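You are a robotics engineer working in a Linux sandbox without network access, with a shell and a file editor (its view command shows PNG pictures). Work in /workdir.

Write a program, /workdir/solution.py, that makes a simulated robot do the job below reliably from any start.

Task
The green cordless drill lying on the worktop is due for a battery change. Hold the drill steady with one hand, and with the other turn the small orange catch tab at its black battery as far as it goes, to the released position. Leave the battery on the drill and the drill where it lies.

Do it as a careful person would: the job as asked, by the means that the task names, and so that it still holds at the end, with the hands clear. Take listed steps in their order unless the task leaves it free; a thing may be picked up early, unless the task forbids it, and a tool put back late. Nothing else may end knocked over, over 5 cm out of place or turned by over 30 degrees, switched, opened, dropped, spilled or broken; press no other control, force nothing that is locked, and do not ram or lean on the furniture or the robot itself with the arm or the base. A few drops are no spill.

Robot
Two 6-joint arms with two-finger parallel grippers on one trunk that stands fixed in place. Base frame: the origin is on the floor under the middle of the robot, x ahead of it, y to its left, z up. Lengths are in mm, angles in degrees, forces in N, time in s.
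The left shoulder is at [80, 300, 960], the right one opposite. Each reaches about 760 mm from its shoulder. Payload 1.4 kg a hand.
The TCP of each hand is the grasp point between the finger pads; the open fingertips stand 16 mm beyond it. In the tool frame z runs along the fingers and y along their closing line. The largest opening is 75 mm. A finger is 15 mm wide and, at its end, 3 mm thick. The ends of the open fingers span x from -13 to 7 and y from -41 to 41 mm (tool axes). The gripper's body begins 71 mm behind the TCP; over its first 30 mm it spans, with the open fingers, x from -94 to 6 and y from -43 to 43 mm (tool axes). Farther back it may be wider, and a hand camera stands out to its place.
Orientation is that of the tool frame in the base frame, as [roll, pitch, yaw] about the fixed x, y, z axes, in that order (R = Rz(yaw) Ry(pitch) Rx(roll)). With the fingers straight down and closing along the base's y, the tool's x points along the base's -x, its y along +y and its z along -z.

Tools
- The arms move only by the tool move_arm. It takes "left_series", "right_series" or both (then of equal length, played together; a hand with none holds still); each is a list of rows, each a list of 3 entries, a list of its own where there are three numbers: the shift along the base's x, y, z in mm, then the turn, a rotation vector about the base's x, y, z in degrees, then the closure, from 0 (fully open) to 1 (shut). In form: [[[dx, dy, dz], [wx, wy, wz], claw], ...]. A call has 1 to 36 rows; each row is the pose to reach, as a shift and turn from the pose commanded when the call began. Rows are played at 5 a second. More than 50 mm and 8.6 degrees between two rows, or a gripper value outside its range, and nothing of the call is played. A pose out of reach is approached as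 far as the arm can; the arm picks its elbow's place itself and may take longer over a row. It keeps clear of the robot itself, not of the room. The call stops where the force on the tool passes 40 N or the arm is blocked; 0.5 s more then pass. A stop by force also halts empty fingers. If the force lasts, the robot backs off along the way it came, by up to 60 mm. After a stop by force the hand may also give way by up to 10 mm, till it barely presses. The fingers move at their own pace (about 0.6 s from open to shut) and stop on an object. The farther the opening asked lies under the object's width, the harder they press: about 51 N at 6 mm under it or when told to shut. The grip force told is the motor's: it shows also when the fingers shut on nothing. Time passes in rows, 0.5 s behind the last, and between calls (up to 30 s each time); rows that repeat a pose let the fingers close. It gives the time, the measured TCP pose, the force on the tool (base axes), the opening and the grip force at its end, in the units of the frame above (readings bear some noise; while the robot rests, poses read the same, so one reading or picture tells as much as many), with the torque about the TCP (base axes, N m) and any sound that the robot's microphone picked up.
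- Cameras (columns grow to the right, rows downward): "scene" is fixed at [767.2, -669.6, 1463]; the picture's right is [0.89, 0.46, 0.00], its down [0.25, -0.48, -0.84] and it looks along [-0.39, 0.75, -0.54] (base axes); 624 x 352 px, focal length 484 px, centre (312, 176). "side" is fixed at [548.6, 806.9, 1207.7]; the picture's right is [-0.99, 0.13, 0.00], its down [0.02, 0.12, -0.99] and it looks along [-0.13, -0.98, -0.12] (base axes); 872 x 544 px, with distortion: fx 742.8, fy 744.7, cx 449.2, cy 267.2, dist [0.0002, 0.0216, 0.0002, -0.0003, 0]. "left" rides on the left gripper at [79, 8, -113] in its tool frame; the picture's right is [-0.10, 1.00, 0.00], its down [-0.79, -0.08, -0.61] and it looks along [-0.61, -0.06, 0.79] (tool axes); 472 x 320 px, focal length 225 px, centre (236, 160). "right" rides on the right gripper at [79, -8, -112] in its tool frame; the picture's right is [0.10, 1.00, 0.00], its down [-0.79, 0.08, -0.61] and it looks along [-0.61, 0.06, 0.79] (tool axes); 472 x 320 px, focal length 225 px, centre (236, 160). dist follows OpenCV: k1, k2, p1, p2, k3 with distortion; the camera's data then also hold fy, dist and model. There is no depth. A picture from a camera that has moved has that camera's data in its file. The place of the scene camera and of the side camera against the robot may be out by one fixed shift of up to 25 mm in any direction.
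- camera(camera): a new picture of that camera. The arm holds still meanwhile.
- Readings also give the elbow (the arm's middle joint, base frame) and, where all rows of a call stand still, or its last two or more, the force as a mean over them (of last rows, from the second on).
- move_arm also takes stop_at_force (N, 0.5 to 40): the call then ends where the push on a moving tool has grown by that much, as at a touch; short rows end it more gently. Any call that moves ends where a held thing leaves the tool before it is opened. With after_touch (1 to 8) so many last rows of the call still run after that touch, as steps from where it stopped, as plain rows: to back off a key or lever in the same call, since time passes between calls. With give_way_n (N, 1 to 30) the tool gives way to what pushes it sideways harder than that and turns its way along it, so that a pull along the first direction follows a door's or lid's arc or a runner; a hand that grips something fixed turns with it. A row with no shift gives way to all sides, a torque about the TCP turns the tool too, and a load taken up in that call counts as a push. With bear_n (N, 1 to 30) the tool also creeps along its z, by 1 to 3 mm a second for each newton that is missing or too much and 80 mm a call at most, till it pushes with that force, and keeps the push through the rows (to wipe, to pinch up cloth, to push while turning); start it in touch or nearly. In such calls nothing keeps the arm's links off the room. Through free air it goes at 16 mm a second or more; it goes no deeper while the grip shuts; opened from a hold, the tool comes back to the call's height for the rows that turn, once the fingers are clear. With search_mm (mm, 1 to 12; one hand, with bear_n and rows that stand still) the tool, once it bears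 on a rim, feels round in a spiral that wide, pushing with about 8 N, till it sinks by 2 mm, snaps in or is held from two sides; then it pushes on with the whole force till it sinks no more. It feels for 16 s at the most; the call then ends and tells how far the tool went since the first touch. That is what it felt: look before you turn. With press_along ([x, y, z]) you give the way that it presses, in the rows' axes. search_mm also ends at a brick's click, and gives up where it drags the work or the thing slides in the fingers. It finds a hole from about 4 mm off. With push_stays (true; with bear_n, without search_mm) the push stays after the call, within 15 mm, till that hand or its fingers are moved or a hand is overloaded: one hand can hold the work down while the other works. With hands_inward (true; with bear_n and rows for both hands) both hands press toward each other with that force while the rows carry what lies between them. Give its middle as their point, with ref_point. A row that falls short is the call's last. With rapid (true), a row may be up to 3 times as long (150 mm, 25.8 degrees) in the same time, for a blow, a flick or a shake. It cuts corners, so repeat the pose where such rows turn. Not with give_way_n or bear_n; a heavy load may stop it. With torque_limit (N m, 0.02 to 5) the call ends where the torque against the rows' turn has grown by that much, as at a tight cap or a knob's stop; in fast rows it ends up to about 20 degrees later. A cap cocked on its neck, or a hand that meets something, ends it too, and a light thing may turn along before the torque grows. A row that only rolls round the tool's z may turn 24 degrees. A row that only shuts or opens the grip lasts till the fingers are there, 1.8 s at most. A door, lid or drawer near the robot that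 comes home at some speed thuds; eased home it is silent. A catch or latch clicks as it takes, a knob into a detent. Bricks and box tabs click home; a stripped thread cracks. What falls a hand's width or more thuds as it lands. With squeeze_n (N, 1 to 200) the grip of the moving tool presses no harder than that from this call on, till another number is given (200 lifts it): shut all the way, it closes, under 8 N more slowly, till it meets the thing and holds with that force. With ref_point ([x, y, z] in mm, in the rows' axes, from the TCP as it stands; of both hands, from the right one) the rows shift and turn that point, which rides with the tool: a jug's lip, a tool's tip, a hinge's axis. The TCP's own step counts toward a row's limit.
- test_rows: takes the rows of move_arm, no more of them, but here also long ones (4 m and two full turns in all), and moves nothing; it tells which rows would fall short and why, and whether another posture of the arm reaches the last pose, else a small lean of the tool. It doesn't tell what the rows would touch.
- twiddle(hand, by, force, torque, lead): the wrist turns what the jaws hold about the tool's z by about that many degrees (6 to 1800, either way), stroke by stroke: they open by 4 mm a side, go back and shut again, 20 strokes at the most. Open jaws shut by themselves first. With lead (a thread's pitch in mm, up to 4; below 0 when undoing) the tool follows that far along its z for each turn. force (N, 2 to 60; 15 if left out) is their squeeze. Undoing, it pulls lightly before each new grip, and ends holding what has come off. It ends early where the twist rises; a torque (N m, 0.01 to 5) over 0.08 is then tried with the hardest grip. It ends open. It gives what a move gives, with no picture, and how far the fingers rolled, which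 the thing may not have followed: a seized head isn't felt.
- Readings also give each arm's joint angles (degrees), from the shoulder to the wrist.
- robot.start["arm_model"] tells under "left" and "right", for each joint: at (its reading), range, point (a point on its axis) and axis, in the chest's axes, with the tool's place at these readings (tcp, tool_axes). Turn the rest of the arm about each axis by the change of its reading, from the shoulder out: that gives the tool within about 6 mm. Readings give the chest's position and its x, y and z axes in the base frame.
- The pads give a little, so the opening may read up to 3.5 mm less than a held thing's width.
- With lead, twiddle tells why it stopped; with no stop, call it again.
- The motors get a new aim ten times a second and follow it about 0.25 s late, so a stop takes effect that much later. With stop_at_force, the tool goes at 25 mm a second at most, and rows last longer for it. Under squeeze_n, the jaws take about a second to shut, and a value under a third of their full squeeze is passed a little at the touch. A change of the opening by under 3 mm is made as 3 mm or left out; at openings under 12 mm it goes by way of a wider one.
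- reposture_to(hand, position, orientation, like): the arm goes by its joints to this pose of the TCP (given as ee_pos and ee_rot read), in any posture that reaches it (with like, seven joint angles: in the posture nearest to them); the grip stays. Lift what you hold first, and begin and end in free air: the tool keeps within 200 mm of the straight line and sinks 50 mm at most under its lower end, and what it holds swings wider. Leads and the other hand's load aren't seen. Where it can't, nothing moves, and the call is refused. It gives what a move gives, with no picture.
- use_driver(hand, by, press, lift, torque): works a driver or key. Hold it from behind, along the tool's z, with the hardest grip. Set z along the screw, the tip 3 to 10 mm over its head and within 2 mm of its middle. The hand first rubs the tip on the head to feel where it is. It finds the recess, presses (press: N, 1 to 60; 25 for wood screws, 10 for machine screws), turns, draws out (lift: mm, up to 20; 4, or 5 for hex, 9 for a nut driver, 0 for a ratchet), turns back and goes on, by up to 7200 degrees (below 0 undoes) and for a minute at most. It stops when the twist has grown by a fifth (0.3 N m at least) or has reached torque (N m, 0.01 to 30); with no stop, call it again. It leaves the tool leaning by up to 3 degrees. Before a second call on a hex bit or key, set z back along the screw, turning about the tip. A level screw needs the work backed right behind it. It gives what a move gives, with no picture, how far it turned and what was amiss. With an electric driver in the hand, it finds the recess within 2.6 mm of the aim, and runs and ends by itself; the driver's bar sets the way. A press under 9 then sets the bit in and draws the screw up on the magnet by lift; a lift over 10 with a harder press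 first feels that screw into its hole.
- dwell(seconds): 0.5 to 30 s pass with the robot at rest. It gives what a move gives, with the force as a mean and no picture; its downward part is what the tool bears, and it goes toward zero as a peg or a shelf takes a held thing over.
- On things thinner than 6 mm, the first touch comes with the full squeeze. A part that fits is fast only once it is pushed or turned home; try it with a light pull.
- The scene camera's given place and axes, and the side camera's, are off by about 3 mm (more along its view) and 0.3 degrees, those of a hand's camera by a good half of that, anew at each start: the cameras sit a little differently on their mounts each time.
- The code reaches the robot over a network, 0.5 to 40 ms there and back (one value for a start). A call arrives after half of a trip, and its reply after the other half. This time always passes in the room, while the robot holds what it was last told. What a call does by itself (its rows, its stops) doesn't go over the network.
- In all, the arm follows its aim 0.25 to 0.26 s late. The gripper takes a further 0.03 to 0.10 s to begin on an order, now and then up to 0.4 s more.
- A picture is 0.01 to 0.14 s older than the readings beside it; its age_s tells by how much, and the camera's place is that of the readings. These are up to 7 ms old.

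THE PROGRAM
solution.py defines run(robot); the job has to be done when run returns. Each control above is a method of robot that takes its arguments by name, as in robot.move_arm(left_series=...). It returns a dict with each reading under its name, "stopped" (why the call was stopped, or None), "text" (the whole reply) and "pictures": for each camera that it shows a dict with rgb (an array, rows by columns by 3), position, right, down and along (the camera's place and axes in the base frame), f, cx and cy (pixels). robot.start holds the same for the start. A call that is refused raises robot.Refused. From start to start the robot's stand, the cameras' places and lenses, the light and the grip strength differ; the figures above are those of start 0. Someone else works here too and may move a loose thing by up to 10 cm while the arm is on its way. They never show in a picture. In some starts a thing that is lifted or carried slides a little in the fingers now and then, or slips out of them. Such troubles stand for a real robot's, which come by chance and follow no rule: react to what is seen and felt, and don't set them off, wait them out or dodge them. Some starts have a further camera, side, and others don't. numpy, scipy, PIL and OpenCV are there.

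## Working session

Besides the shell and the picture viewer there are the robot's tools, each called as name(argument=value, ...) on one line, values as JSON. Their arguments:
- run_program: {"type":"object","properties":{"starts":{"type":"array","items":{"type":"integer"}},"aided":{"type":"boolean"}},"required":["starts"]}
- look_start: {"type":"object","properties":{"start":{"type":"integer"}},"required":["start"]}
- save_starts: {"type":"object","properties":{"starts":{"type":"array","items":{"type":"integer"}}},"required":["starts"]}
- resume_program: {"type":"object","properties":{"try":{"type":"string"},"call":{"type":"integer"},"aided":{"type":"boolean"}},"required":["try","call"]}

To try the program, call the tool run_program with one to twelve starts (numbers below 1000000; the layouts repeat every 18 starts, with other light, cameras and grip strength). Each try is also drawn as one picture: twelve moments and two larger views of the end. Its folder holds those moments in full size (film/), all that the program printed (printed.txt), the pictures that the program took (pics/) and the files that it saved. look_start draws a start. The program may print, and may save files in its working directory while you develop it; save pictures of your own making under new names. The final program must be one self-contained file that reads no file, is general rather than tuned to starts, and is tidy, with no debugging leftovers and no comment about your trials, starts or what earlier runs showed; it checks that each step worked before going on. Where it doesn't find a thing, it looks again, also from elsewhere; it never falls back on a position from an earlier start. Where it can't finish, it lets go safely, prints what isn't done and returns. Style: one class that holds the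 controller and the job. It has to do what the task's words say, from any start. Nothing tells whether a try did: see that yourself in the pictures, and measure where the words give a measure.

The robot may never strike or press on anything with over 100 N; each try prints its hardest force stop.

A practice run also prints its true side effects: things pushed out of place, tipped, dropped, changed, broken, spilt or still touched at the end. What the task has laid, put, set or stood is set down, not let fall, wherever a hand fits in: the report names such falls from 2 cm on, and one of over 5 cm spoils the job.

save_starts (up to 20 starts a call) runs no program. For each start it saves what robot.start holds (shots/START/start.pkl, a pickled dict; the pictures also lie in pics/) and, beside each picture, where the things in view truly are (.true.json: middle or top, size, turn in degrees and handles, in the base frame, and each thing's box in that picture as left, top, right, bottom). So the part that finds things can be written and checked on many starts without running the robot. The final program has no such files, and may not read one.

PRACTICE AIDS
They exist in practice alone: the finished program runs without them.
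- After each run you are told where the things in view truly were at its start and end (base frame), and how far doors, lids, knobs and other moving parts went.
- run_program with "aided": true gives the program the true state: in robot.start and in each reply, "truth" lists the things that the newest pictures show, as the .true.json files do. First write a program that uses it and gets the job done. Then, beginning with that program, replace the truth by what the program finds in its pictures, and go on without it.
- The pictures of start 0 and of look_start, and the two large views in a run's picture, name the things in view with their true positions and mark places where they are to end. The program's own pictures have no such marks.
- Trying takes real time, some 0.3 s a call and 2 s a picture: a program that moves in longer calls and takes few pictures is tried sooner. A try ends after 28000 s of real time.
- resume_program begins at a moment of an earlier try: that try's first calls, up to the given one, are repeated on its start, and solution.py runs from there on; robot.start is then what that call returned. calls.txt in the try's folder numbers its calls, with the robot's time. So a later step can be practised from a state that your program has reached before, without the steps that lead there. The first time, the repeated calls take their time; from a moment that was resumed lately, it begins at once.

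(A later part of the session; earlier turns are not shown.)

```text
truly, at the end (base frame, mm): cordless drill middle [507.0, -110.0, 948.0], turned 176.0 degrees; cordless drill battery catch middle [534.0, -3.0, 948.0], turned to 60.0 degrees (shut 0.0, open 60.0); hex key middle [385.0, -178.0, 922.0], turned -80.0 degrees; glue gun power switch middle [558.0, -359.0, 982.0], turned to -7.0 degrees (shut -7.0, open 7.0); spanner middle [395.0, -512.0, 924.0], turned -96.0 degrees; cordless drill direction slider middle [534.0, -195.0, 948.0], slid to 0.0 (shut 0.0, open 14.0); audio jack middle [528.0, 198.0, 926.0], turned -70.0 degrees; boring bit middle [562.0, 326.0, 931.0], turned -90.0 degrees; cordless drill trigger middle [520.0, -118.0, 948.0], slid to -0.0 (shut 0.0, open 8.0); glue gun middle [598.0, -391.0, 948.0], turned 34.0 degrees; boring bit middle [590.0, 326.0, 933.0], turned -90.0 degrees; clear bit tray middle [590.0, 312.0, 940.0], turned -90.0 degrees; glue gun trigger middle [592.0, -405.0, 948.0], slid to -0.0 (shut 0.0, open 8.0); drill battery middle [457.0, -16.0, 948.0], turned -153.0 degrees; boring bit middle [618.0, 326.0, 934.0], turned -90.0 degrees; safety goggles middle [510.0, -591.0, 957.0], turned -90.0 degrees
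truly, parts that move: cordless drill battery catch turns from 0 (shut) to 60 (open) degrees: 0 at the start, 0 to 60 on the way, 60 at the end; glue gun power switch turns from -7 (shut) to 7 (open) degrees: -7 at the start, -7 to -7 on the way, -7 at the end; glue gun trigger slides from 0 (shut) to 8 (open) mm: -0 at the start, -0 to -0 on the way, -0 at the end; cordless drill direction slider slides from 0 (shut) to 14 (open) mm: 0 at the start, 0 to 0 on the way, 0 at the end; drill press chuck guard turns from 0 (shut) to 85 (open) degrees: 0 at the start, 0 to 0 on the way, 0 at the end; cordless drill trigger slides from 0 (shut) to 8 (open) mm: -0 at the start, -0 to -0 on the way, -0 at the end; cordless drill chuck turns from 0 (shut) to 360 (open) degrees: -0 at the start, -0 to -0 on the way, 0 at the end
Done: the catch is at its released stop, and the hands are clear.

start 54060: the program ran to its end; ended at 97 s after 92 calls; force stops 0; side effects: none; picture: runs/019_start54060/film.png
truly, at the start (base frame, mm): cordless drill middle [557.0, -109.0, 948.0], turned 177.0 degrees; cordless drill battery catch middle [548.0, 6.0, 948.0], turned to 0.0 degrees (shut 0.0, open 60.0); hex key middle [435.0, -178.0, 922.0], turned -80.0 degrees; spanner middle [445.0, -512.0, 924.0], turned -96.0 degrees; audio jack middle [578.0, 198.0, 926.0], turned -70.0 degrees; cordless drill direction slider middle [585.0, -194.0, 948.0], slid to 0.0 (shut 0.0, open 14.0); boring bit middle [612.0, 326.0, 931.0], turned -90.0 degrees; glue gun power switch middle [608.0, -359.0, 982.0], turned to -7.0 degrees (shut -7.0, open 7.0); cordless drill trigger middle [569.0, -117.0, 948.0], slid to -0.0 (shut 0.0, open 8.0); clear bit tray middle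 [640.0, 312.0, 940.0], turned -90.0 degrees; boring bit middle [640.0, 326.0, 933.0], turned -90.0 degrees; glue gun middle [648.0, -391.0, 948.0], turned 34.0 degrees; drill battery middle [506.0, -16.0, 948.0], turned -156.0 degrees; boring bit middle [668.0, 326.0, 934.0], turned -90.0 degrees; safety goggles middle [560.0, -591.0, 957.0], turned -90.0 degrees; cordless drill chuck middle [669.0, -128.0, 948.0], turned to -0.0 degrees (shut 0.0, open 360.0)
truly, at the end (base frame, mm): cordless drill middle [557.0, -111.0, 948.0], turned 175.0 degrees; cordless drill battery catch middle [585.0, -3.0, 948.0], turned to 60.0 degrees (shut 0.0, open 60.0); hex key middle [435.0, -178.0, 922.0], turned -80.0 degrees; spanner middle [445.0, -512.0, 924.0], turned -96.0 degrees; glue gun power switch middle [608.0, -359.0, 982.0], turned to -7.0 degrees (shut -7.0, open 7.0); cordless drill direction slider middle [583.0, -195.0, 948.0], slid to -0.0 (shut 0.0, open 14.0); audio jack middle [578.0, 198.0, 926.0], turned -70.0 degrees; cordless drill trigger middle [569.0, -118.0, 948.0], slid to -0.0 (shut 0.0, open 8.0); boring bit middle [612.0, 326.0, 931.0], turned -90.0 degrees; glue gun middle [648.0, -391.0, 948.0], turned 34.0 degrees; drill battery middle [507.0, -16.0, 948.0], turned -153.0 degrees; boring bit middle [640.0, 326.0, 933.0], turned -90.0 degrees; clear bit tray middle [640.0, 312.0, 940.0], turned -90.0 degrees; safety goggles middle [560.0, -591.0, 957.0], turned -90.0 degrees; boring bit middle [668.0, 326.0, 934.0], turned -90.0 degrees; drill press chuck guard middle [632.0, 535.0, 1236.0], turned to 0.0 degrees (shut 0.0, open 85.0)
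truly, parts that move: cordless drill battery catch turns from 0 (shut) to 60 (open) degrees: 0 at the start, 0 to 60 on the way, 60 at the end; cordless drill direction slider slides from 0 (shut) to 14 (open) mm: 0 at the start, 0 to 0 on the way, -0 at the end; glue gun power switch turns from -7 (shut) to 7 (open) degrees: -7 at the start, -7 to -7 on the way, -7 at the end; cordless drill trigger slides from 0 (shut) to 8 (open) mm: -0 at the start, -0 to -0 on the way, -0 at the end; cordless drill chuck turns from 0 (shut) to 360 (open) degrees: -0 at the start, -0 to -0 on the way, 0 at the end; drill press chuck guard turns from 0 (shut) to 85 (open) degrees: 0 at the start, 0 to 0 on the way, 0 at the end
Done: the catch is at its released stop, and the hands are clear.

start 72007: the program ran to its end; ended at 97 s after 93 calls; force stops 0; side effects: none; picture: runs/019_start72007/film.png
truly, at the start (base frame, mm): cordless drill middle [507.0, -109.0, 948.0], turned 177.0 degrees; cordless drill battery catch middle [498.0, 6.0, 948.0], turned to 0.0 degrees (shut 0.0, open 60.0); spanner middle [395.0, -512.0, 924.0], turned -96.0 degrees; audio jack middle [528.0, 198.0, 926.0], turned -70.0 degrees; boring bit middle [562.0, 326.0, 931.0], turned -90.0 degrees; safety goggles middle [510.0, -591.0, 957.0], turned -90.0 degrees; boring bit middle [590.0, 326.0, 933.0], turned -90.0 degrees; clear bit tray middle [590.0, 312.0, 940.0], turned -90.0 degrees; hex key middle [385.0, -178.0, 922.0], turned -80.0 degrees; boring bit middle [618.0, 326.0, 934.0], turned -90.0 degrees; glue gun power switch middle [558.0, -359.0, 982.0], turned to -7.0 degrees (shut -7.0, open 7.0); drill battery middle [456.0, -16.0, 948.0], turned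 -156.0 degrees; glue gun middle [598.0, -391.0, 948.0], turned 34.0 degrees; glue gun trigger middle [592.0, -405.0, 948.0], slid to -0.0 (shut 0.0, open 8.0); cordless drill direction slider middle [535.0, -194.0, 948.0], slid to 0.0 (shut 0.0, open 14.0); drill press chuck guard middle [582.0, 535.0, 1236.0], turned to 0.0 degrees (shut 0.0, open 85.0)
truly, at the end (base frame, mm): cordless drill middle [509.0, -113.0, 948.0], turned 173.0 degrees; cordless drill battery catch middle [540.0, -7.0, 948.0], turned to 60.0 degrees (shut 0.0, open 60.0); hex key middle [385.0, -178.0, 922.0], turned -80.0 degrees; glue gun power switch middle [558.0, -359.0, 982.0], turned to -7.0 degrees (shut -7.0, open 7.0); spanner middle [395.0, -512.0, 924.0], turned -96.0 degrees; cordless drill direction slider middle [532.0, -199.0, 948.0], slid to 0.0 (shut 0.0, open 14.0); audio jack middle [528.0, 198.0, 926.0], turned -70.0 degrees; boring bit middle [562.0, 326.0, 931.0], turned -90.0 degrees; cordless drill trigger middle [520.0, -121.0, 948.0], slid to -0.0 (shut 0.0, open 8.0); glue gun middle [598.0, -391.0, 948.0], turned 34.0 degrees; boring bit middle [590.0, 326.0, 933.0], turned -90.0 degrees; clear bit tray middle [590.0, 312.0, 940.0], turned -90.0 degrees; glue gun trigger middle [592.0, -405.0, 948.0], slid to -0.0 (shut 0.0, open 8.0); drill battery middle [462.0, -17.0, 948.0], turned -155.0 degrees; boring bit middle [618.0, 326.0, 934.0], turned -90.0 degrees; safety goggles middle [510.0, -591.0, 957.0], turned -90.0 degrees
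truly, parts that move: cordless drill battery catch turns from 0 (shut) to 60 (open) degrees: 0 at the start, 0 to 60 on the way, 60 at the end; glue gun power switch turns from -7 (shut) to 7 (open) degrees: -7 at the start, -7 to -7 on the way, -7 at the end; glue gun trigger slides from 0 (shut) to 8 (open) mm: -0 at the start, -0 to -0 on the way, -0 at the end; cordless drill direction slider slides from 0 (shut) to 14 (open) mm: 0 at the start, 0 to 0 on the way, 0 at the end; drill press chuck guard turns from 0 (shut) to 85 (open) degrees: 0 at the start, 0 to 0 on the way, 0 at the end; cordless drill trigger slides from 0 (shut) to 8 (open) mm: -0 at the start, -0 to -0 on the way, -0 at the end; cordless drill chuck turns from 0 (shut) to 360 (open) degrees: -0 at the start, -0 to -0 on the way, -0 at the end
Done: the catch is at its released stop, and the hands are clear.

start 90099: the program ran to its end; ended at 94 s after 86 calls; force stops 0; side effects: none; picture: runs/019_start90099/film.png
truly, at the start (base frame, mm): cordless drill middle [557.0, -109.0, 948.0], turned 177.0 degrees; cordless drill battery catch middle [548.0, 6.0, 948.0], turned to 0.0 degrees (shut 0.0, open 60.0); hex key middle [435.0, -178.0, 922.0], turned -80.0 degrees; spanner middle [445.0, -512.0, 924.0], turned -96.0 degrees; audio jack middle [578.0, 198.0, 926.0], turned -70.0 degrees; cordless drill direction slider middle [585.0, -194.0, 948.0], slid to 0.0 (shut 0.0, open 14.0); boring bit middle [612.0, 326.0, 931.0], turned -90.0 degrees; glue gun power switch middle [608.0, -359.0, 982.0], turned to -7.0 degrees (shut -7.0, open 7.0); cordless drill trigger middle [569.0, -117.0, 948.0], slid to -0.0 (shut 0.0, open 8.0); clear bit tray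 middle [640.0, 312.0, 940.0], turned -90.0 degrees; boring bit middle [640.0, 326.0, 933.0], turned -90.0 degrees; glue gun middle [648.0, -391.0, 948.0], turned 34.0 degrees; drill battery middle [506.0, -16.0, 948.0], turned -156.0 degrees; boring bit middle [668.0, 326.0, 934.0], turned -90.0 degrees; safety goggles middle [560.0, -591.0, 957.0], turned -90.0 degrees; cordless drill chuck middle [669.0, -128.0, 948.0], turned to -0.0 degrees (shut 0.0, open 360.0)
truly, at the end (base frame, mm): cordless drill middle [558.0, -113.0, 948.0], turned 179.0 degrees; cordless drill battery catch middle [588.0, -6.0, 948.0], turned to 59.9 degrees (shut 0.0, open 60.0); hex key middle [435.0, -178.0, 922.0], turned -80.0 degrees; spanner middle [445.0, -512.0, 924.0], turned -96.0 degrees; glue gun power switch middle [608.0, -359.0, 982.0], turned to -7.0 degrees (shut -7.0, open 7.0); cordless drill direction slider middle [583.0, -198.0, 948.0], slid to 0.0 (shut 0.0, open 14.0); audio jack middle [578.0, 198.0, 926.0], turned -70.0 degrees; boring bit middle [612.0, 326.0, 931.0], turned -90.0 degrees; cordless drill trigger middle [570.0, -121.0, 948.0], slid to -0.0 (shut 0.0, open 8.0); glue gun middle [648.0, -391.0, 948.0], turned 34.0 degrees; boring bit middle [640.0, 326.0, 933.0], turned -90.0 degrees; clear bit tray middle [640.0, 312.0, 940.0], turned -90.0 degrees; drill battery middle [511.0, -17.0, 948.0], turned -158.0 degrees; safety goggles middle [560.0, -591.0, 957.0], turned -90.0 degrees; boring bit middle [668.0, 326.0, 934.0], turned -90.0 degrees; drill press chuck guard middle [632.0, 535.0, 1236.0], turned to 0.0 degrees (shut 0.0, open 85.0)
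truly, parts that move: cordless drill battery catch turns from 0 (shut) to 60 (open) degrees: 0 at the start, 0 to 60 on the way, 59.9 at the end; cordless drill direction slider slides from 0 (shut) to 14 (open) mm: 0 at the start, 0 to 0 on the way, 0 at the end; glue gun power switch turns from -7 (shut) to 7 (open) degrees: -7 at the start, -7 to -7 on the way, -7 at the end; cordless drill trigger slides from 0 (shut) to 8 (open) mm: -0 at the start, -0 to -0 on the way, -0 at the end; cordless drill chuck turns from 0 (shut) to 360 (open) degrees: -0 at the start, -0.5 to -0 on the way, -0.5 at the end; drill press chuck guard turns from 0 (shut) to 85 (open) degrees: 0 at the start, 0 to 0 on the way, 0 at the end
Done: the catch is at its released stop, and the hands are clear.

start 126010: the program ran to its end; ended at 102 s after 96 calls; force stops 0; side effects: none; picture: runs/019_start126010/film.png
truly, at the start (base frame, mm): cordless drill middle [507.0, -109.0, 948.0], turned 177.0 degrees; cordless drill battery catch middle [498.0, 6.0, 948.0], turned to 0.0 degrees (shut 0.0, open 60.0); spanner middle [395.0, -512.0, 924.0], turned -96.0 degrees; audio jack middle [528.0, 198.0, 926.0], turned -70.0 degrees; boring bit middle [562.0, 326.0, 931.0], turned -90.0 degrees; safety goggles middle [510.0, -591.0, 957.0], turned -90.0 degrees; boring bit middle [590.0, 326.0, 933.0], turned -90.0 degrees; clear bit tray middle [590.0, 312.0, 940.0], turned -90.0 degrees; boring bit middle [618.0, 326.0, 934.0], turned -90.0 degrees; hex key middle [385.0, -178.0, 922.0], turned -80.0 degrees; glue gun power switch middle [558.0, -359.0, 982.0], turned to -7.0 degrees (shut -7.0, open 7.0); drill battery middle [456.0, -16.0, 948.0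], turned -156.0 degrees; glue gun middle [598.0, -391.0, 948.0], turned 34.0 degrees; drill press chuck guard middle [582.0, 535.0, 1236.0], turned to 0.0 degrees (shut 0.0, open 85.0); cordless drill direction slider middle [535.0, -194.0, 948.0], slid to 0.0 (shut 0.0, open 14.0); moisture meter middle [509.0, -772.0, 933.0], turned 8.0 degrees
truly, at the end (base frame, mm): cordless drill middle [509.0, -107.0, 948.0], turned 179.0 degrees; cordless drill battery catch middle [530.0, 2.0, 948.0], turned to 60.0 degrees (shut 0.0, open 60.0); hex key middle [385.0, -178.0, 922.0], turned -80.0 degrees; glue gun power switch middle [558.0, -359.0, 982.0], turned to -7.0 degrees (shut -7.0, open 7.0); spanner middle [395.0, -512.0, 924.0], turned -96.0 degrees; audio jack middle [528.0, 198.0, 926.0], turned -70.0 degrees; cordless drill direction slider middle [541.0, -190.0, 948.0], slid to 0.0 (shut 0.0, open 14.0); boring bit middle [562.0, 326.0, 931.0], turned -90.0 degrees; cordless drill trigger middle [522.0, -114.0, 948.0], slid to -0.0 (shut 0.0, open 8.0); glue gun middle [598.0, -391.0, 948.0], turned 34.0 degrees; boring bit middle [590.0, 326.0, 933.0], turned -90.0 degrees; clear bit tray middle [590.0, 312.0, 940.0], turned -90.0 degrees; drill battery middle [454.0, -16.0, 948.0], turned -149.0 degrees; boring bit middle [618.0, 326.0, 934.0], turned -90.0 degrees; safety goggles middle [510.0, -591.0, 957.0], turned -90.0 degrees; drill press chuck guard middle [582.0, 535.0, 1236.0], turned to 0.0 degrees (shut 0.0, open 85.0)
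truly, parts that move: cordless drill battery catch turns from 0 (shut) to 60 (open) degrees: 0 at the start, 0 to 60 on the way, 60 at the end; glue gun power switch turns from -7 (shut) to 7 (open) degrees: -7 at the start, -7 to -7 on the way, -7 at the end; drill press chuck guard turns from 0 (shut) to 85 (open) degrees: 0 at the start, 0 to 0 on the way, 0 at the end; cordless drill direction slider slides from 0 (shut) to 14 (open) mm: 0 at the start, 0 to 0 on the way, 0 at the end; cordless drill trigger slides from 0 (shut) to 8 (open) mm: -0 at the start, -0 to -0 on the way, -0 at the end; cordless drill chuck turns from 0 (shut) to 360 (open) degrees: -0 at the start, -0 to 0.1 on the way, -0 at the end; drill press chuck turns from 0 (shut) to 360 (open) degrees: 0 at the start, 0 to 0 on the way, 0 at the end
Done: the catch is at its released stop, and the hands are clear.

start 222222: the program ran to its end; ended at 93 s after 86 calls; force stops 0; side effects: none; picture: runs/019_start222222/film.png
truly, at the start (base frame, mm): cordless drill middle [557.0, -109.0, 948.0], turned 177.0 degrees; cordless drill battery catch middle [548.0, 6.0, 948.0], turned to 0.0 degrees (shut 0.0, open 60.0); hex key middle [435.0, -178.0, 922.0], turned -80.0 degrees; spanner middle [445.0, -512.0, 924.0], turned -96.0 degrees; audio jack middle [578.0, 198.0, 926.0], turned -70.0 degrees; cordless drill direction slider middle [585.0, -194.0, 948.0], slid to 0.0 (shut 0.0, open 14.0); boring bit middle [612.0, 326.0, 931.0], turned -90.0 degrees; glue gun power switch middle [608.0, -359.0, 982.0], turned to -7.0 degrees (shut -7.0, open 7.0); cordless drill trigger middle [569.0, -117.0, 948.0], slid to -0.0 (shut 0.0, open 8.0); clear bit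 tray middle [640.0, 312.0, 940.0], turned -90.0 degrees; boring bit middle [640.0, 326.0, 933.0], turned -90.0 degrees; glue gun middle [648.0, -391.0, 948.0], turned 34.0 degrees; drill battery middle [506.0, -16.0, 948.0], turned -156.0 degrees; boring bit middle [668.0, 326.0, 934.0], turned -90.0 degrees; safety goggles middle [560.0, -591.0, 957.0], turned -90.0 degrees; cordless drill chuck middle [669.0, -128.0, 948.0], turned to -0.0 degrees (shut 0.0, open 360.0)
truly, at the end (base frame, mm): cordless drill middle [557.0, -111.0, 948.0], turned 174.0 degrees; cordless drill battery catch middle [587.0, -4.0, 948.0], turned to 60.0 degrees (shut 0.0, open 60.0); hex key middle [435.0, -178.0, 922.0], turned -80.0 degrees; spanner middle [445.0, -512.0, 924.0], turned -96.0 degrees; glue gun power switch middle [608.0, -359.0, 982.0], turned to -7.0 degrees (shut -7.0, open 7.0); cordless drill direction slider middle [582.0, -196.0, 948.0], slid to 0.0 (shut 0.0, open 14.0); audio jack middle [578.0, 198.0, 926.0], turned -70.0 degrees; cordless drill trigger middle [569.0, -119.0, 948.0], slid to -0.0 (shut 0.0, open 8.0); boring bit middle [612.0, 326.0, 931.0], turned -90.0 degrees; glue gun middle [648.0, -391.0, 948.0], turned 34.0 degrees; drill battery middle [509.0, -16.0, 948.0], turned -154.0 degrees; boring bit middle [640.0, 326.0, 933.0], turned -90.0 degrees; clear bit tray middle [640.0, 312.0, 940.0], turned -90.0 degrees; safety goggles middle [560.0, -591.0, 957.0], turned -90.0 degrees; boring bit middle [668.0, 326.0, 934.0], turned -90.0 degrees; drill press chuck guard middle [632.0, 535.0, 1236.0], turned to 0.0 degrees (shut 0.0, open 85.0)
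truly, parts that move: cordless drill battery catch turns from 0 (shut) to 60 (open) degrees: 0 at the start, 0 to 60 on the way, 60 at the end; cordless drill direction slider slides from 0 (shut) to 14 (open) mm: 0 at the start, 0 to 0 on the way, 0 at the end; glue gun power switch turns from -7 (shut) to 7 (open) degrees: -7 at the start, -7 to -7 on the way, -7 at the end; cordless drill trigger slides from 0 (shut) to 8 (open) mm: -0 at the start, -0 to -0 on the way, -0 at the end; cordless drill chuck turns from 0 (shut) to 360 (open) degrees: -0 at the start, -0 to 0.1 on the way, 0.1 at the end; drill press chuck guard turns from 0 (shut) to 85 (open) degrees: 0 at the start, 0 to 0 on the way, 0 at the end
Done: the catch is at its released stop, and the hands are clear.

start 360013: the program ran to its end; ended at 94 s after 89 calls; force stops 0; side effects: none; picture: runs/019_start360013/film.png
truly, at the start (base frame, mm): cordless drill middle [507.0, -109.0, 948.0], turned 177.0 degrees; cordless drill battery catch middle [498.0, 6.0, 948.0], turned to 0.0 degrees (shut 0.0, open 60.0); spanner middle [395.0, -512.0, 924.0], turned -96.0 degrees; audio jack middle [528.0, 198.0, 926.0], turned -70.0 degrees; boring bit middle [562.0, 326.0, 931.0], turned -90.0 degrees; safety goggles middle [510.0, -591.0, 957.0], turned -90.0 degrees; boring bit middle [590.0, 326.0, 933.0], turned -90.0 degrees; clear bit tray middle [590.0, 312.0, 940.0], turned -90.0 degrees; hex key middle [385.0, -178.0, 922.0], turned -80.0 degrees; glue gun power switch middle [558.0, -359.0, 982.0], turned to -7.0 degrees (shut -7.0, open 7.0); boring bit middle [618.0, 326.0, 934.0], turned -90.0 degrees; glue gun middle [598.0, -391.0, 948.0], turned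 34.0 degrees; drill battery middle [456.0, -16.0, 948.0], turned -156.0 degrees; cordless drill direction slider middle [535.0, -194.0, 948.0], slid to 0.0 (shut 0.0, open 14.0); drill press chuck guard middle [582.0, 535.0, 1236.0], turned to 0.0 degrees (shut 0.0, open 85.0); moisture meter middle [509.0, -772.0, 933.0], turned 8.0 degrees
truly, at the end (base frame, mm): cordless drill middle [508.0, -111.0, 948.0], turned 175.0 degrees; cordless drill battery catch middle [536.0, -3.0, 948.0], turned to 60.0 degrees (shut 0.0, open 60.0); hex key middle [385.0, -178.0, 922.0], turned -80.0 degrees; glue gun power switch middle [558.0, -359.0, 982.0], turned to -7.0 degrees (shut -7.0, open 7.0); spanner middle [395.0, -512.0, 924.0], turned -96.0 degrees; cordless drill direction slider middle [533.0, -195.0, 948.0], slid to 0.0 (shut 0.0, open 14.0); audio jack middle [528.0, 198.0, 926.0], turned -70.0 degrees; boring bit middle [562.0, 326.0, 931.0], turned -90.0 degrees; cordless drill trigger middle [520.0, -118.0, 948.0], slid to -0.0 (shut 0.0, open 8.0); glue gun middle [598.0, -391.0, 948.0], turned 34.0 degrees; boring bit middle [590.0, 326.0, 933.0], turned -90.0 degrees; clear bit tray middle [590.0, 312.0, 940.0], turned -90.0 degrees; drill battery middle [458.0, -16.0, 948.0], turned -153.0 degrees; boring bit middle [618.0, 326.0, 934.0], turned -90.0 degrees; safety goggles middle [510.0, -591.0, 957.0], turned -90.0 degrees; cordless drill chuck middle [620.0, -132.0, 948.0], turned to 0.1 degrees (shut 0.0, open 360.0)
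truly, parts that move: cordless drill battery catch turns from 0 (shut) to 60 (open) degrees: 0 at the start, 0 to 60 on the way, 60 at the end; glue gun power switch turns from -7 (shut) to 7 (open) degrees: -7 at the start, -7 to -7 on the way, -7 at the end; cordless drill direction slider slides from 0 (shut) to 14 (open) mm: 0 at the start, 0 to 0 on the way, 0 at the end; drill press chuck guard turns from 0 (shut) to 85 (open) degrees: 0 at the start, 0 to 0 on the way, 0 at the end; cordless drill trigger slides from 0 (shut) to 8 (open) mm: -0 at the start, -0 to -0 on the way, -0 at the end; cordless drill chuck turns from 0 (shut) to 360 (open) degrees: -0 at the start, -0 to 0.1 on the way, 0.1 at the end
Done: the catch is at its released stop, and the hands are clear.

start 540033: the program ran to its end; ended at 99 s after 96 calls; force stops 0; side effects: none; picture: runs/019_start540033/film.png
truly, at the start (base frame, mm): cordless drill middle [507.0, -59.0, 948.0], turned 177.0 degrees; cordless drill battery catch middle [498.0, 56.0, 948.0], turned to 0.0 degrees (shut 0.0, open 60.0); spanner middle [395.0, -462.0, 924.0], turned -96.0 degrees; audio jack middle [528.0, 248.0, 926.0], turned -70.0 degrees; safety goggles middle [510.0, -541.0, 957.0], turned -90.0 degrees; boring bit middle [562.0, 376.0, 931.0], turned -90.0 degrees; clear bit tray middle [590.0, 362.0, 940.0], turned -90.0 degrees; boring bit middle [590.0, 376.0, 933.0], turned -90.0 degrees; drill battery middle [456.0, 34.0, 948.0], turned -156.0 degrees; boring bit middle [618.0, 376.0, 934.0], turned -90.0 degrees; glue gun power switch middle [558.0, -309.0, 982.0], turned to -7.0 degrees (shut -7.0, open 7.0); hex key middle [385.0, -128.0, 922.0],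 turned -80.0 degrees; glue gun middle [598.0, -341.0, 948.0], turned 34.0 degrees; glue gun trigger middle [592.0, -355.0, 948.0], slid to -0.0 (shut 0.0, open 8.0); cross screwdriver middle [405.0, -811.0, 935.0], turned -82.0 degrees; moisture meter middle [509.0, -722.0, 933.0], turned 8.0 degrees
truly, at the end (base frame, mm): cordless drill middle [508.0, -62.0, 948.0], turned 174.0 degrees; cordless drill battery catch middle [537.0, 45.0, 948.0], turned to 60.0 degrees (shut 0.0, open 60.0); hex key middle [385.0, -128.0, 922.0], turned -80.0 degrees; spanner middle [395.0, -462.0, 924.0], turned -96.0 degrees; glue gun power switch middle [558.0, -309.0, 982.0], turned to -7.0 degrees (shut -7.0, open 7.0); audio jack middle [528.0, 248.0, 926.0], turned -70.0 degrees; cordless drill direction slider middle [533.0, -147.0, 948.0], slid to 0.0 (shut 0.0, open 14.0); boring bit middle [562.0, 376.0, 931.0], turned -90.0 degrees; glue gun middle [598.0, -341.0, 948.0], turned 34.0 degrees; safety goggles middle [510.0, -541.0, 957.0], turned -90.0 degrees; glue gun trigger middle [592.0, -355.0, 948.0], slid to -0.0 (shut 0.0, open 8.0); drill battery middle [460.0, 33.0, 948.0], turned -154.0 degrees; clear bit tray middle [590.0, 362.0, 940.0], turned -90.0 degrees; boring bit middle [590.0, 376.0, 933.0], turned -90.0 degrees; cordless drill trigger middle [520.0, -70.0, 948.0], slid to -0.0 (shut 0.0, open 8.0); boring bit middle [618.0, 376.0, 934.0], turned -90.0 degrees
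truly, parts that move: cordless drill battery catch turns from 0 (shut) to 60 (open) degrees: 0 at the start, 0 to 60 on the way, 60 at the end; glue gun power switch turns from -7 (shut) to 7 (open) degrees: -7 at the start, -7 to -7 on the way, -7 at the end; glue gun trigger slides from 0 (shut) to 8 (open) mm: -0 at the start, -0 to -0 on the way, -0 at the end; cordless drill direction slider slides from 0 (shut) to 14 (open) mm: 0 at the start, 0 to 0 on the way, 0 at the end; cordless drill trigger slides from 0 (shut) to 8 (open) mm: -0 at the start, -0 to -0 on the way, -0 at the end; cordless drill chuck turns from 0 (shut) to 360 (open) degrees: -0 at the start, -0 to -0 on the way, -0 at the end
Done: the catch is at its released stop, and the hands are clear.

start 900016: the program ran to its end; ended at 93 s after 85 calls; force stops 0; side effects: none; picture: runs/019_start900016/film.png
truly, at the start (base frame, mm): cordless drill middle [507.0, -59.0, 948.0], turned 177.0 degrees; cordless drill battery catch middle [498.0, 56.0, 948.0], turned to 0.0 degrees (shut 0.0, open 60.0); spanner middle [395.0, -462.0, 924.0], turned -96.0 degrees; audio jack middle [528.0, 248.0, 926.0], turned -70.0 degrees; safety goggles middle [510.0, -541.0, 957.0], turned -90.0 degrees; boring bit middle [562.0, 376.0, 931.0], turned -90.0 degrees; clear bit tray middle [590.0, 362.0, 940.0], turned -90.0 degrees; boring bit middle [590.0, 376.0, 933.0], turned -90.0 degrees; drill battery middle [456.0, 34.0, 948.0], turned -156.0 degrees; boring bit middle [618.0, 376.0, 934.0], turned -90.0 degrees; glue gun power switch middle [558.0, -309.0, 982.0], turned to -7.0 degrees (shut -7.0, open 7.0); hex key middle [385.0, -128.0, 922.0], turned -80.0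 degrees; glue gun middle [598.0, -341.0, 948.0], turned 34.0 degrees; glue gun trigger middle [592.0, -355.0, 948.0], slid to -0.0 (shut 0.0, open 8.0); moisture meter middle [509.0, -722.0, 933.0], turned 8.0 degrees; cross screwdriver middle [405.0, -811.0, 935.0], turned -82.0 degrees
truly, at the end (base frame, mm): cordless drill middle [510.0, -58.0, 948.0], turned 178.0 degrees; cordless drill battery catch middle [532.0, 51.0, 948.0], turned to 59.9 degrees (shut 0.0, open 60.0); hex key middle [385.0, -128.0, 922.0], turned -80.0 degrees; spanner middle [395.0, -462.0, 924.0], turned -96.0 degrees; glue gun power switch middle [558.0, -309.0, 982.0], turned to -7.0 degrees (shut -7.0, open 7.0); boring bit middle [562.0, 376.0, 931.0], turned -90.0 degrees; glue gun middle [598.0, -341.0, 948.0], turned 34.0 degrees; cordless drill direction slider middle [540.0, -141.0, 948.0], slid to 0.0 (shut 0.0, open 14.0); safety goggles middle [510.0, -541.0, 957.0], turned -90.0 degrees; glue gun trigger middle [592.0, -355.0, 948.0], slid to -0.0 (shut 0.0, open 8.0); drill battery middle [456.0, 34.0, 948.0], turned -150.0 degrees; clear bit tray middle [590.0, 362.0, 940.0], turned -90.0 degrees; boring bit middle [590.0, 376.0, 933.0], turned -90.0 degrees; cordless drill trigger middle [522.0, -65.0, 948.0], slid to -0.0 (shut 0.0, open 8.0); boring bit middle [618.0, 376.0, 934.0], turned -90.0 degrees; drill press chuck guard middle [582.0, 585.0, 1236.0], turned to 0.0 degrees (shut 0.0, open 85.0)
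truly, parts that move: cordless drill battery catch turns from 0 (shut) to 60 (open) degrees: 0 at the start, 0 to 60 on the way, 59.9 at the end; glue gun power switch turns from -7 (shut) to 7 (open) degrees: -7 at the start, -7 to -7 on the way, -7 at the end; glue gun trigger slides from 0 (shut) to 8 (open) mm: -0 at the start, -0 to -0 on the way, -0 at the end; cordless drill direction slider slides from 0 (shut) to 14 (open) mm: 0 at the start, 0 to 0 on the way, 0 at the end; cordless drill trigger slides from 0 (shut) to 8 (open) mm: -0 at the start, -0 to -0 on the way, -0 at the end; cordless drill chuck turns from 0 (shut) to 360 (open) degrees: -0 at the start, -0 to 0.2 on the way, 0.2 at the end; drill press chuck guard turns from 0 (shut) to 85 (open) degrees: 0 at the start, 0 to 0 on the way, 0 at the end
Done: the catch is at its released stop, and the hands are clear.
```

```bash
cd /workdir && ls runs/018_start4403/pics | tail -8; ls runs/018_start4403; tail -3 runs/018_start4403/calls.txt
```

```text
084_left.json
084_left.png
087_left.json
087_left.png
090_left.json
090_left.png
102_right.json
102_right.png
calls.txt
film
film.png
pics
printed.txt
solution.py
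88 90.4 s camera
89 93.5 s move_arm
90 97.5 s move_arm
```

```bash
cd /workdir && python3 - <<'EOF'
import glob,cv2,numpy as np,re
ims=[];ims2=[]
for d in sorted(glob.glob('runs/01[89]_*')):
    calls=''.join('c' if 'camera' in l else 'm' for l in open(d+'/calls.txt'))
    L=sorted(glob.glob(d+'/pics/*_left.png')); R=sorted(glob.glob(d+'/pics/*_right.png'))
    print(d[5:],calls[-22:],'| plain release' if calls.endswith('c'+'m'*8+'cmm') else '| OTHER',open(d+'/printed.txt').read().count('\n'))
    for f,out,box in ((R[-1],ims,None),(L[-1],ims2,None)):
        im=cv2.imread(f); im=cv2.resize(im,(250,170),interpolation=cv2.INTER_AREA); im=(255*(im/255)**.75).astype('u1')
        cv2.putText(im,d.split('start')[1],(3,14),0,.5,(0,255,255),1); out.append(im)
for n,a in (('m0.png',ims),('m1.png',ims2)):
    cv2.imwrite(n,np.vstack([np.hstack(a[i:i+6]) for i in range(0,24,6)]))
EOF
cmp final.py solution.py && echo same; grep -n -i "start [0-9]\|trial\|debug\|truth\|open(\|pickle\|import" solution.py
```

```text
018_start11009 mcmmcmmcmmcmmmmmmmmcmm | plain release 1
018_start12110 mcmmcmmcmmcmmmmmmmmcmm | plain release 1
018_start13211 mcmmcmmcmmcmmmmmmmmcmm | plain release 1
018_start14312 mcmmcmmcmmcmmmmmmmmcmm | plain release 1
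018_start2201 mcmmcmmcmmcmmmmmmmmcmm | plain release 1
018_start3302 mcmmcmmcmmcmmmmmmmmcmm | plain release 1
018_start4403 mcmmcmmcmmcmmmmmmmmcmm | plain release 1
018_start5504 mcmmcmmcmmcmmmmmmmmcmm | plain release 1
018_start6605 cmmcmmcmmcmmmmcmmmmcmm | OTHER 1
018_start7706 mcmmcmmcmmcmmmmmmmmcmm | plain release 1
018_start8807 mcmmcmmcmmcmmmmmmmmcmm | plain release 1
018_start9908 mcmmcmmcmmcmmmmmmmmcmm | plain release 1
019_start126010 mcmmcmmcmmcmmmmmmmmcmm | plain release 1
019_start19998 mcmmcmmcmmcmmmmmmmmcmm | plain release 1
019_start222222 mcmmcmmcmmcmmmmmmmmcmm | plain release 1
019_start27001 mcmmcmmcmmcmmmmmmmmcmm | plain release 1
019_start360013 mcmmcmmcmmcmmmmmmmmcmm | plain release 1
019_start36003 mcmmcmmcmmcmmmmmmmmcmm | plain release 1
019_start45022 mcmmcmmcmmcmmmmmmmmcmm | plain release 1
019_start540033 mcmmcmmcmmcmmmmmmmmcmm | plain release 1
019_start54060 mcmmcmmcmmcmmmmmmmmcmm | plain release 1
019_start72007 mcmmcmmcmmcmmmmmmmmcmm | plain release 1
019_start900016 mcmmcmmcmmcmmmmmmmmcmm | plain release 1
019_start90099 mcmmcmmcmmcmmmmmmmmcmm | plain release 1
same
10:import itertools
12:import cv2
13:import numpy as np
14:from scipy.spatial import ConvexHull
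15:from scipy.spatial.transform import Rotation
```

View /workdir/m0.png

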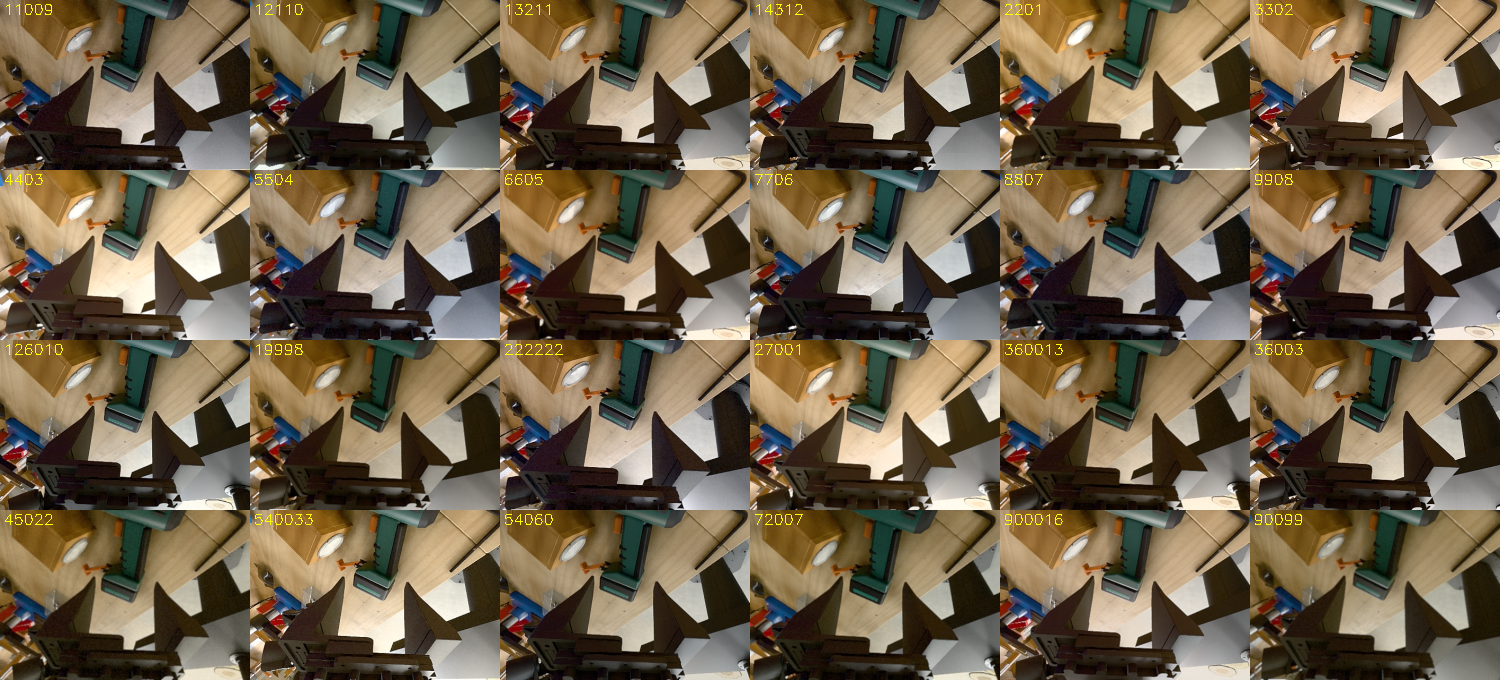

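View /workdir/m1.png

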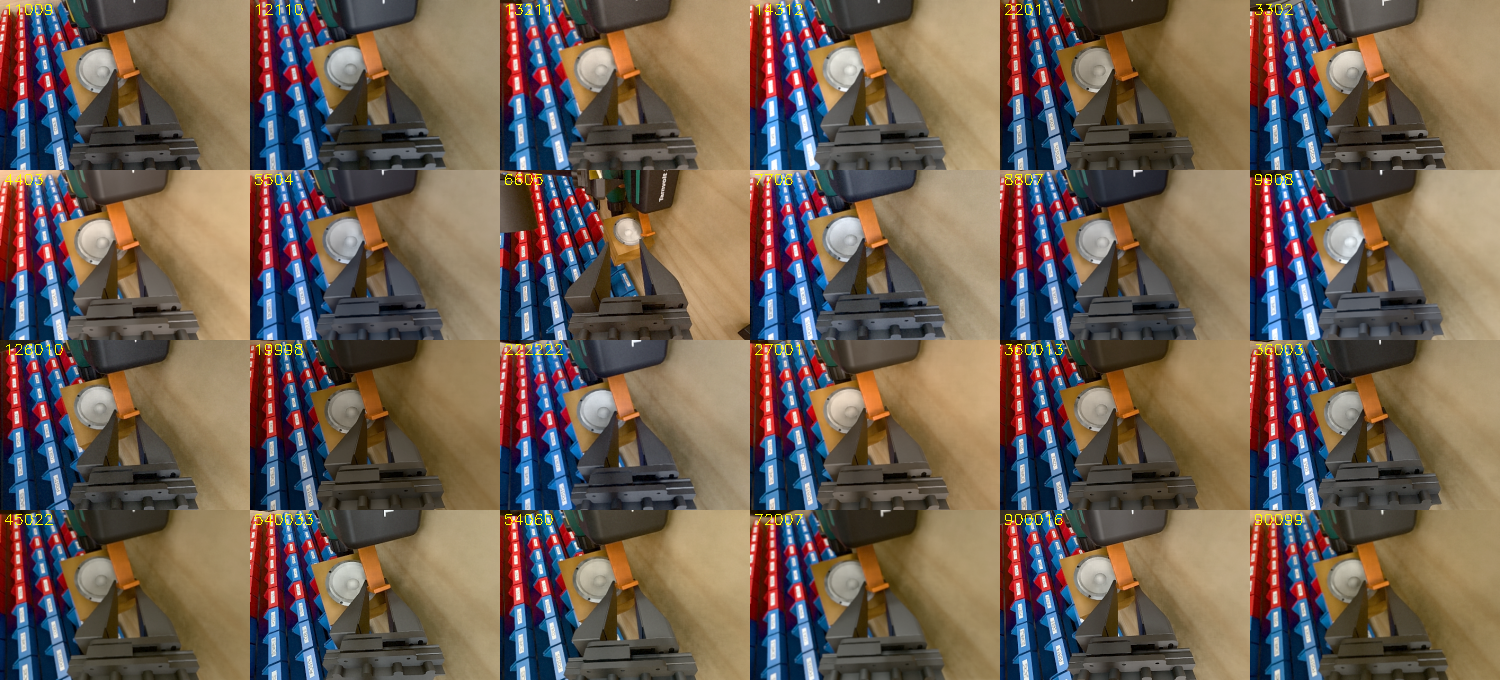

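```bash
cd /workdir && python3 - <<'EOF'
import glob,cv2,numpy as np
L=sorted(glob.glob('runs/018_start6605/pics/*_left.png'))[-4:-1]
im=np.hstack([cv2.imread(f) for f in L]); cv2.imwrite('m.png',(255*(im/255)**.75).astype('u1')); print(L)
EOF
sed -n 1,110p solution.py
```

```text
['runs/018_start6605/pics/080_left.png', 'runs/018_start6605/pics/084_left.png', 'runs/018_start6605/pics/087_left.png']
"""Turn the battery catch of a cordless drill to its released position.

The right hand grips the drill's handle and holds it down on the worktop. The left hand pinches the
catch's tab and carries it round its pivot to the stop. The drill is found by fitting a model of its
shape to the pictures, and each hand is guided by its own camera, so that the arm's errors drop out.

Drill frame: origin on the catch's pivot, half way through the drill; x toward the chuck, y toward
the battery's base, z up. Lengths are in mm, angles in degrees. A pose is a pair (rotation, place).
"""
import itertools

import cv2
import numpy as np
from scipy.spatial import ConvexHull
from scipy.spatial.transform import Rotation

HANDS = ("left", "right")
JOINTS = [0, 1, 3, 4, 5, 6]                  # the six that move, of the seven that are read
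FINGERS_DOWN = np.diag([-1.0, 1.0, -1.0])
FULL_OPENING = 75.0

# The drill, in its own frame.
MIDDLE = np.array([-30.0, -55.0, 0.0])
HANDLE = np.array([-57.0, -45.0, 0.0])       # where it is held, well away from the trigger
TAB = np.array([9.0, 51.5, 1.0])             # where the shut catch is pinched
HALF_THICKNESS = 28.0
CATCH_TRAVEL = 60.0                          # clockwise from above
NEAR_STOP, AT_STOP = 54.0, 59.0              # as seen along the fingers
RELEASED = 58.0                              # as seen from above

# The work.
GRIP_N = 45.0
HOLD_DOWN_N = 18.0
BRACE_GAIN = 1.5
LEAN_LIMITS = np.array([8, 8, 52, 4, 4, 4])  # of the holding hand's aim: shift and turn
PINCH_N = 15.0
PINCH_OPENING = 36.0
HELD_WIDTHS = {"right": (36.0, 64.0), "left": (14.0, 28.0)}
STAND_OFF = {"right": 110.0, "left": 80.0}

# Surfaces, and how they differ from the worktop in log(red/green), log(green/blue), log(brightness).
WOOD, GREEN, BLACK, ORANGE, ROBOT = range(5)
SHADES = np.array([[0, 0, 0], [-1.1, -.2, -.9], [-.2, -.35, -1.4], [.5, .65, 0], [-.2, -.35, -1.1]])
SHADE_WEIGHTS = np.array([1.6, .6, .7], "f4")

# Share of the model's outline that meets edges in the picture.
POOR_FIT, FAIR_FIT, GOOD_FIT = .45, .56, .72


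def turn(x=0.0, y=0.0, z=0.0):
    """Rotation matrix of a rotation vector."""
    return Rotation.from_rotvec(np.radians([x, y, z])).as_matrix()


def turn_between(start, end):
    """Rotation vector that takes one orientation to another."""
    return np.degrees(Rotation.from_matrix(end @ start.T).as_rotvec())


def offset_between(start, end):
    """Shift and rotation vector that take one pose to another."""
    return np.r_[end[1] - start[1], turn_between(start[0], end[0])]


def levelled(rotation):
    """The part of a rotation that is about the vertical."""
    return turn(z=np.degrees(np.arctan2(rotation[1, 0] - rotation[0, 1], rotation[0, 0] + rotation[1, 1])))


class CatchRelease:
    def __init__(self, robot):
        self.robot = robot
        self.now = dict(robot.start)
        self.fixed_cameras = [name for name in ("scene", "side") if name in robot.start["pictures"]]
        self.aim = {hand: self.pose(hand) for hand in HANDS}
        self.opening = {hand: FULL_OPENING for hand in HANDS}
        self.model = self.drill_model()
        self.drill = None                    # pose in the base frame, good to a few centimetres
        self.seen = {}                       # pose as each hand's camera and readings have it
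        self.angle = 0.0                     # of the catch
        self.style = {}                      # how each hand is turned for its grip
        self.held_at = None                  # the right hand's pose as it took hold
        self.lean = np.zeros(6)              # shift and turn of its aim from that pose
        self.at_drill = set()                # hands that have come closer than their stand-off

    # ------------------------------------------------------------------ the job

    def run(self):
        try:
            trouble = self.work()
        except self.robot.Refused as refusal:
            trouble = f"the robot refused a move ({refusal})"
        try:
            self.let_go("left")
            self.let_go("right")
            self.park()
        except self.robot.Refused as refusal:
            print(f"Not done: the hands may not be clear, a move was refused ({refusal}).")
        if trouble:
            print(f"Not done: the catch is not known to be released, because {trouble}.")
        else:
            print("Done: the catch is at its released stop, and the hands are clear.")

    def work(self):
        """Returns None once the catch is released, else what stood in the way."""
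        trouble = None
        for _ in range(5):
            if trouble:
                print(f"Starting again, because {trouble}.")
            self.park()
```

View /workdir/m.png

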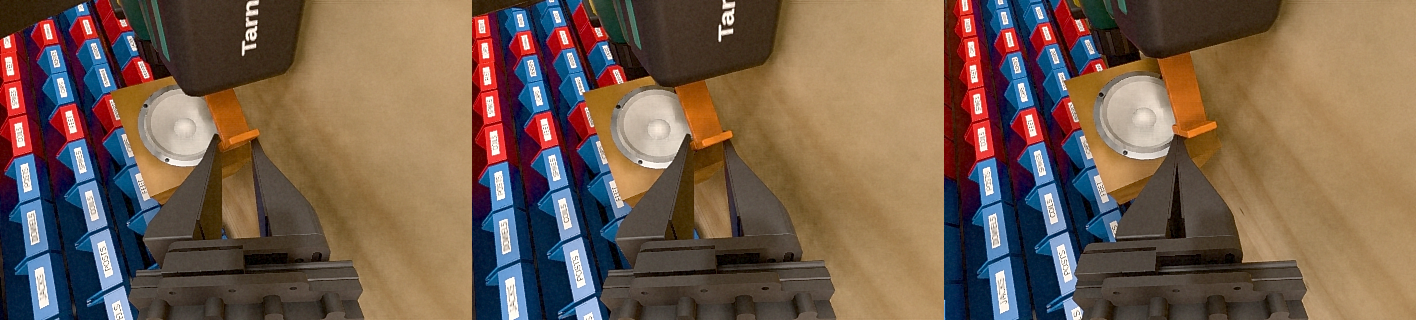

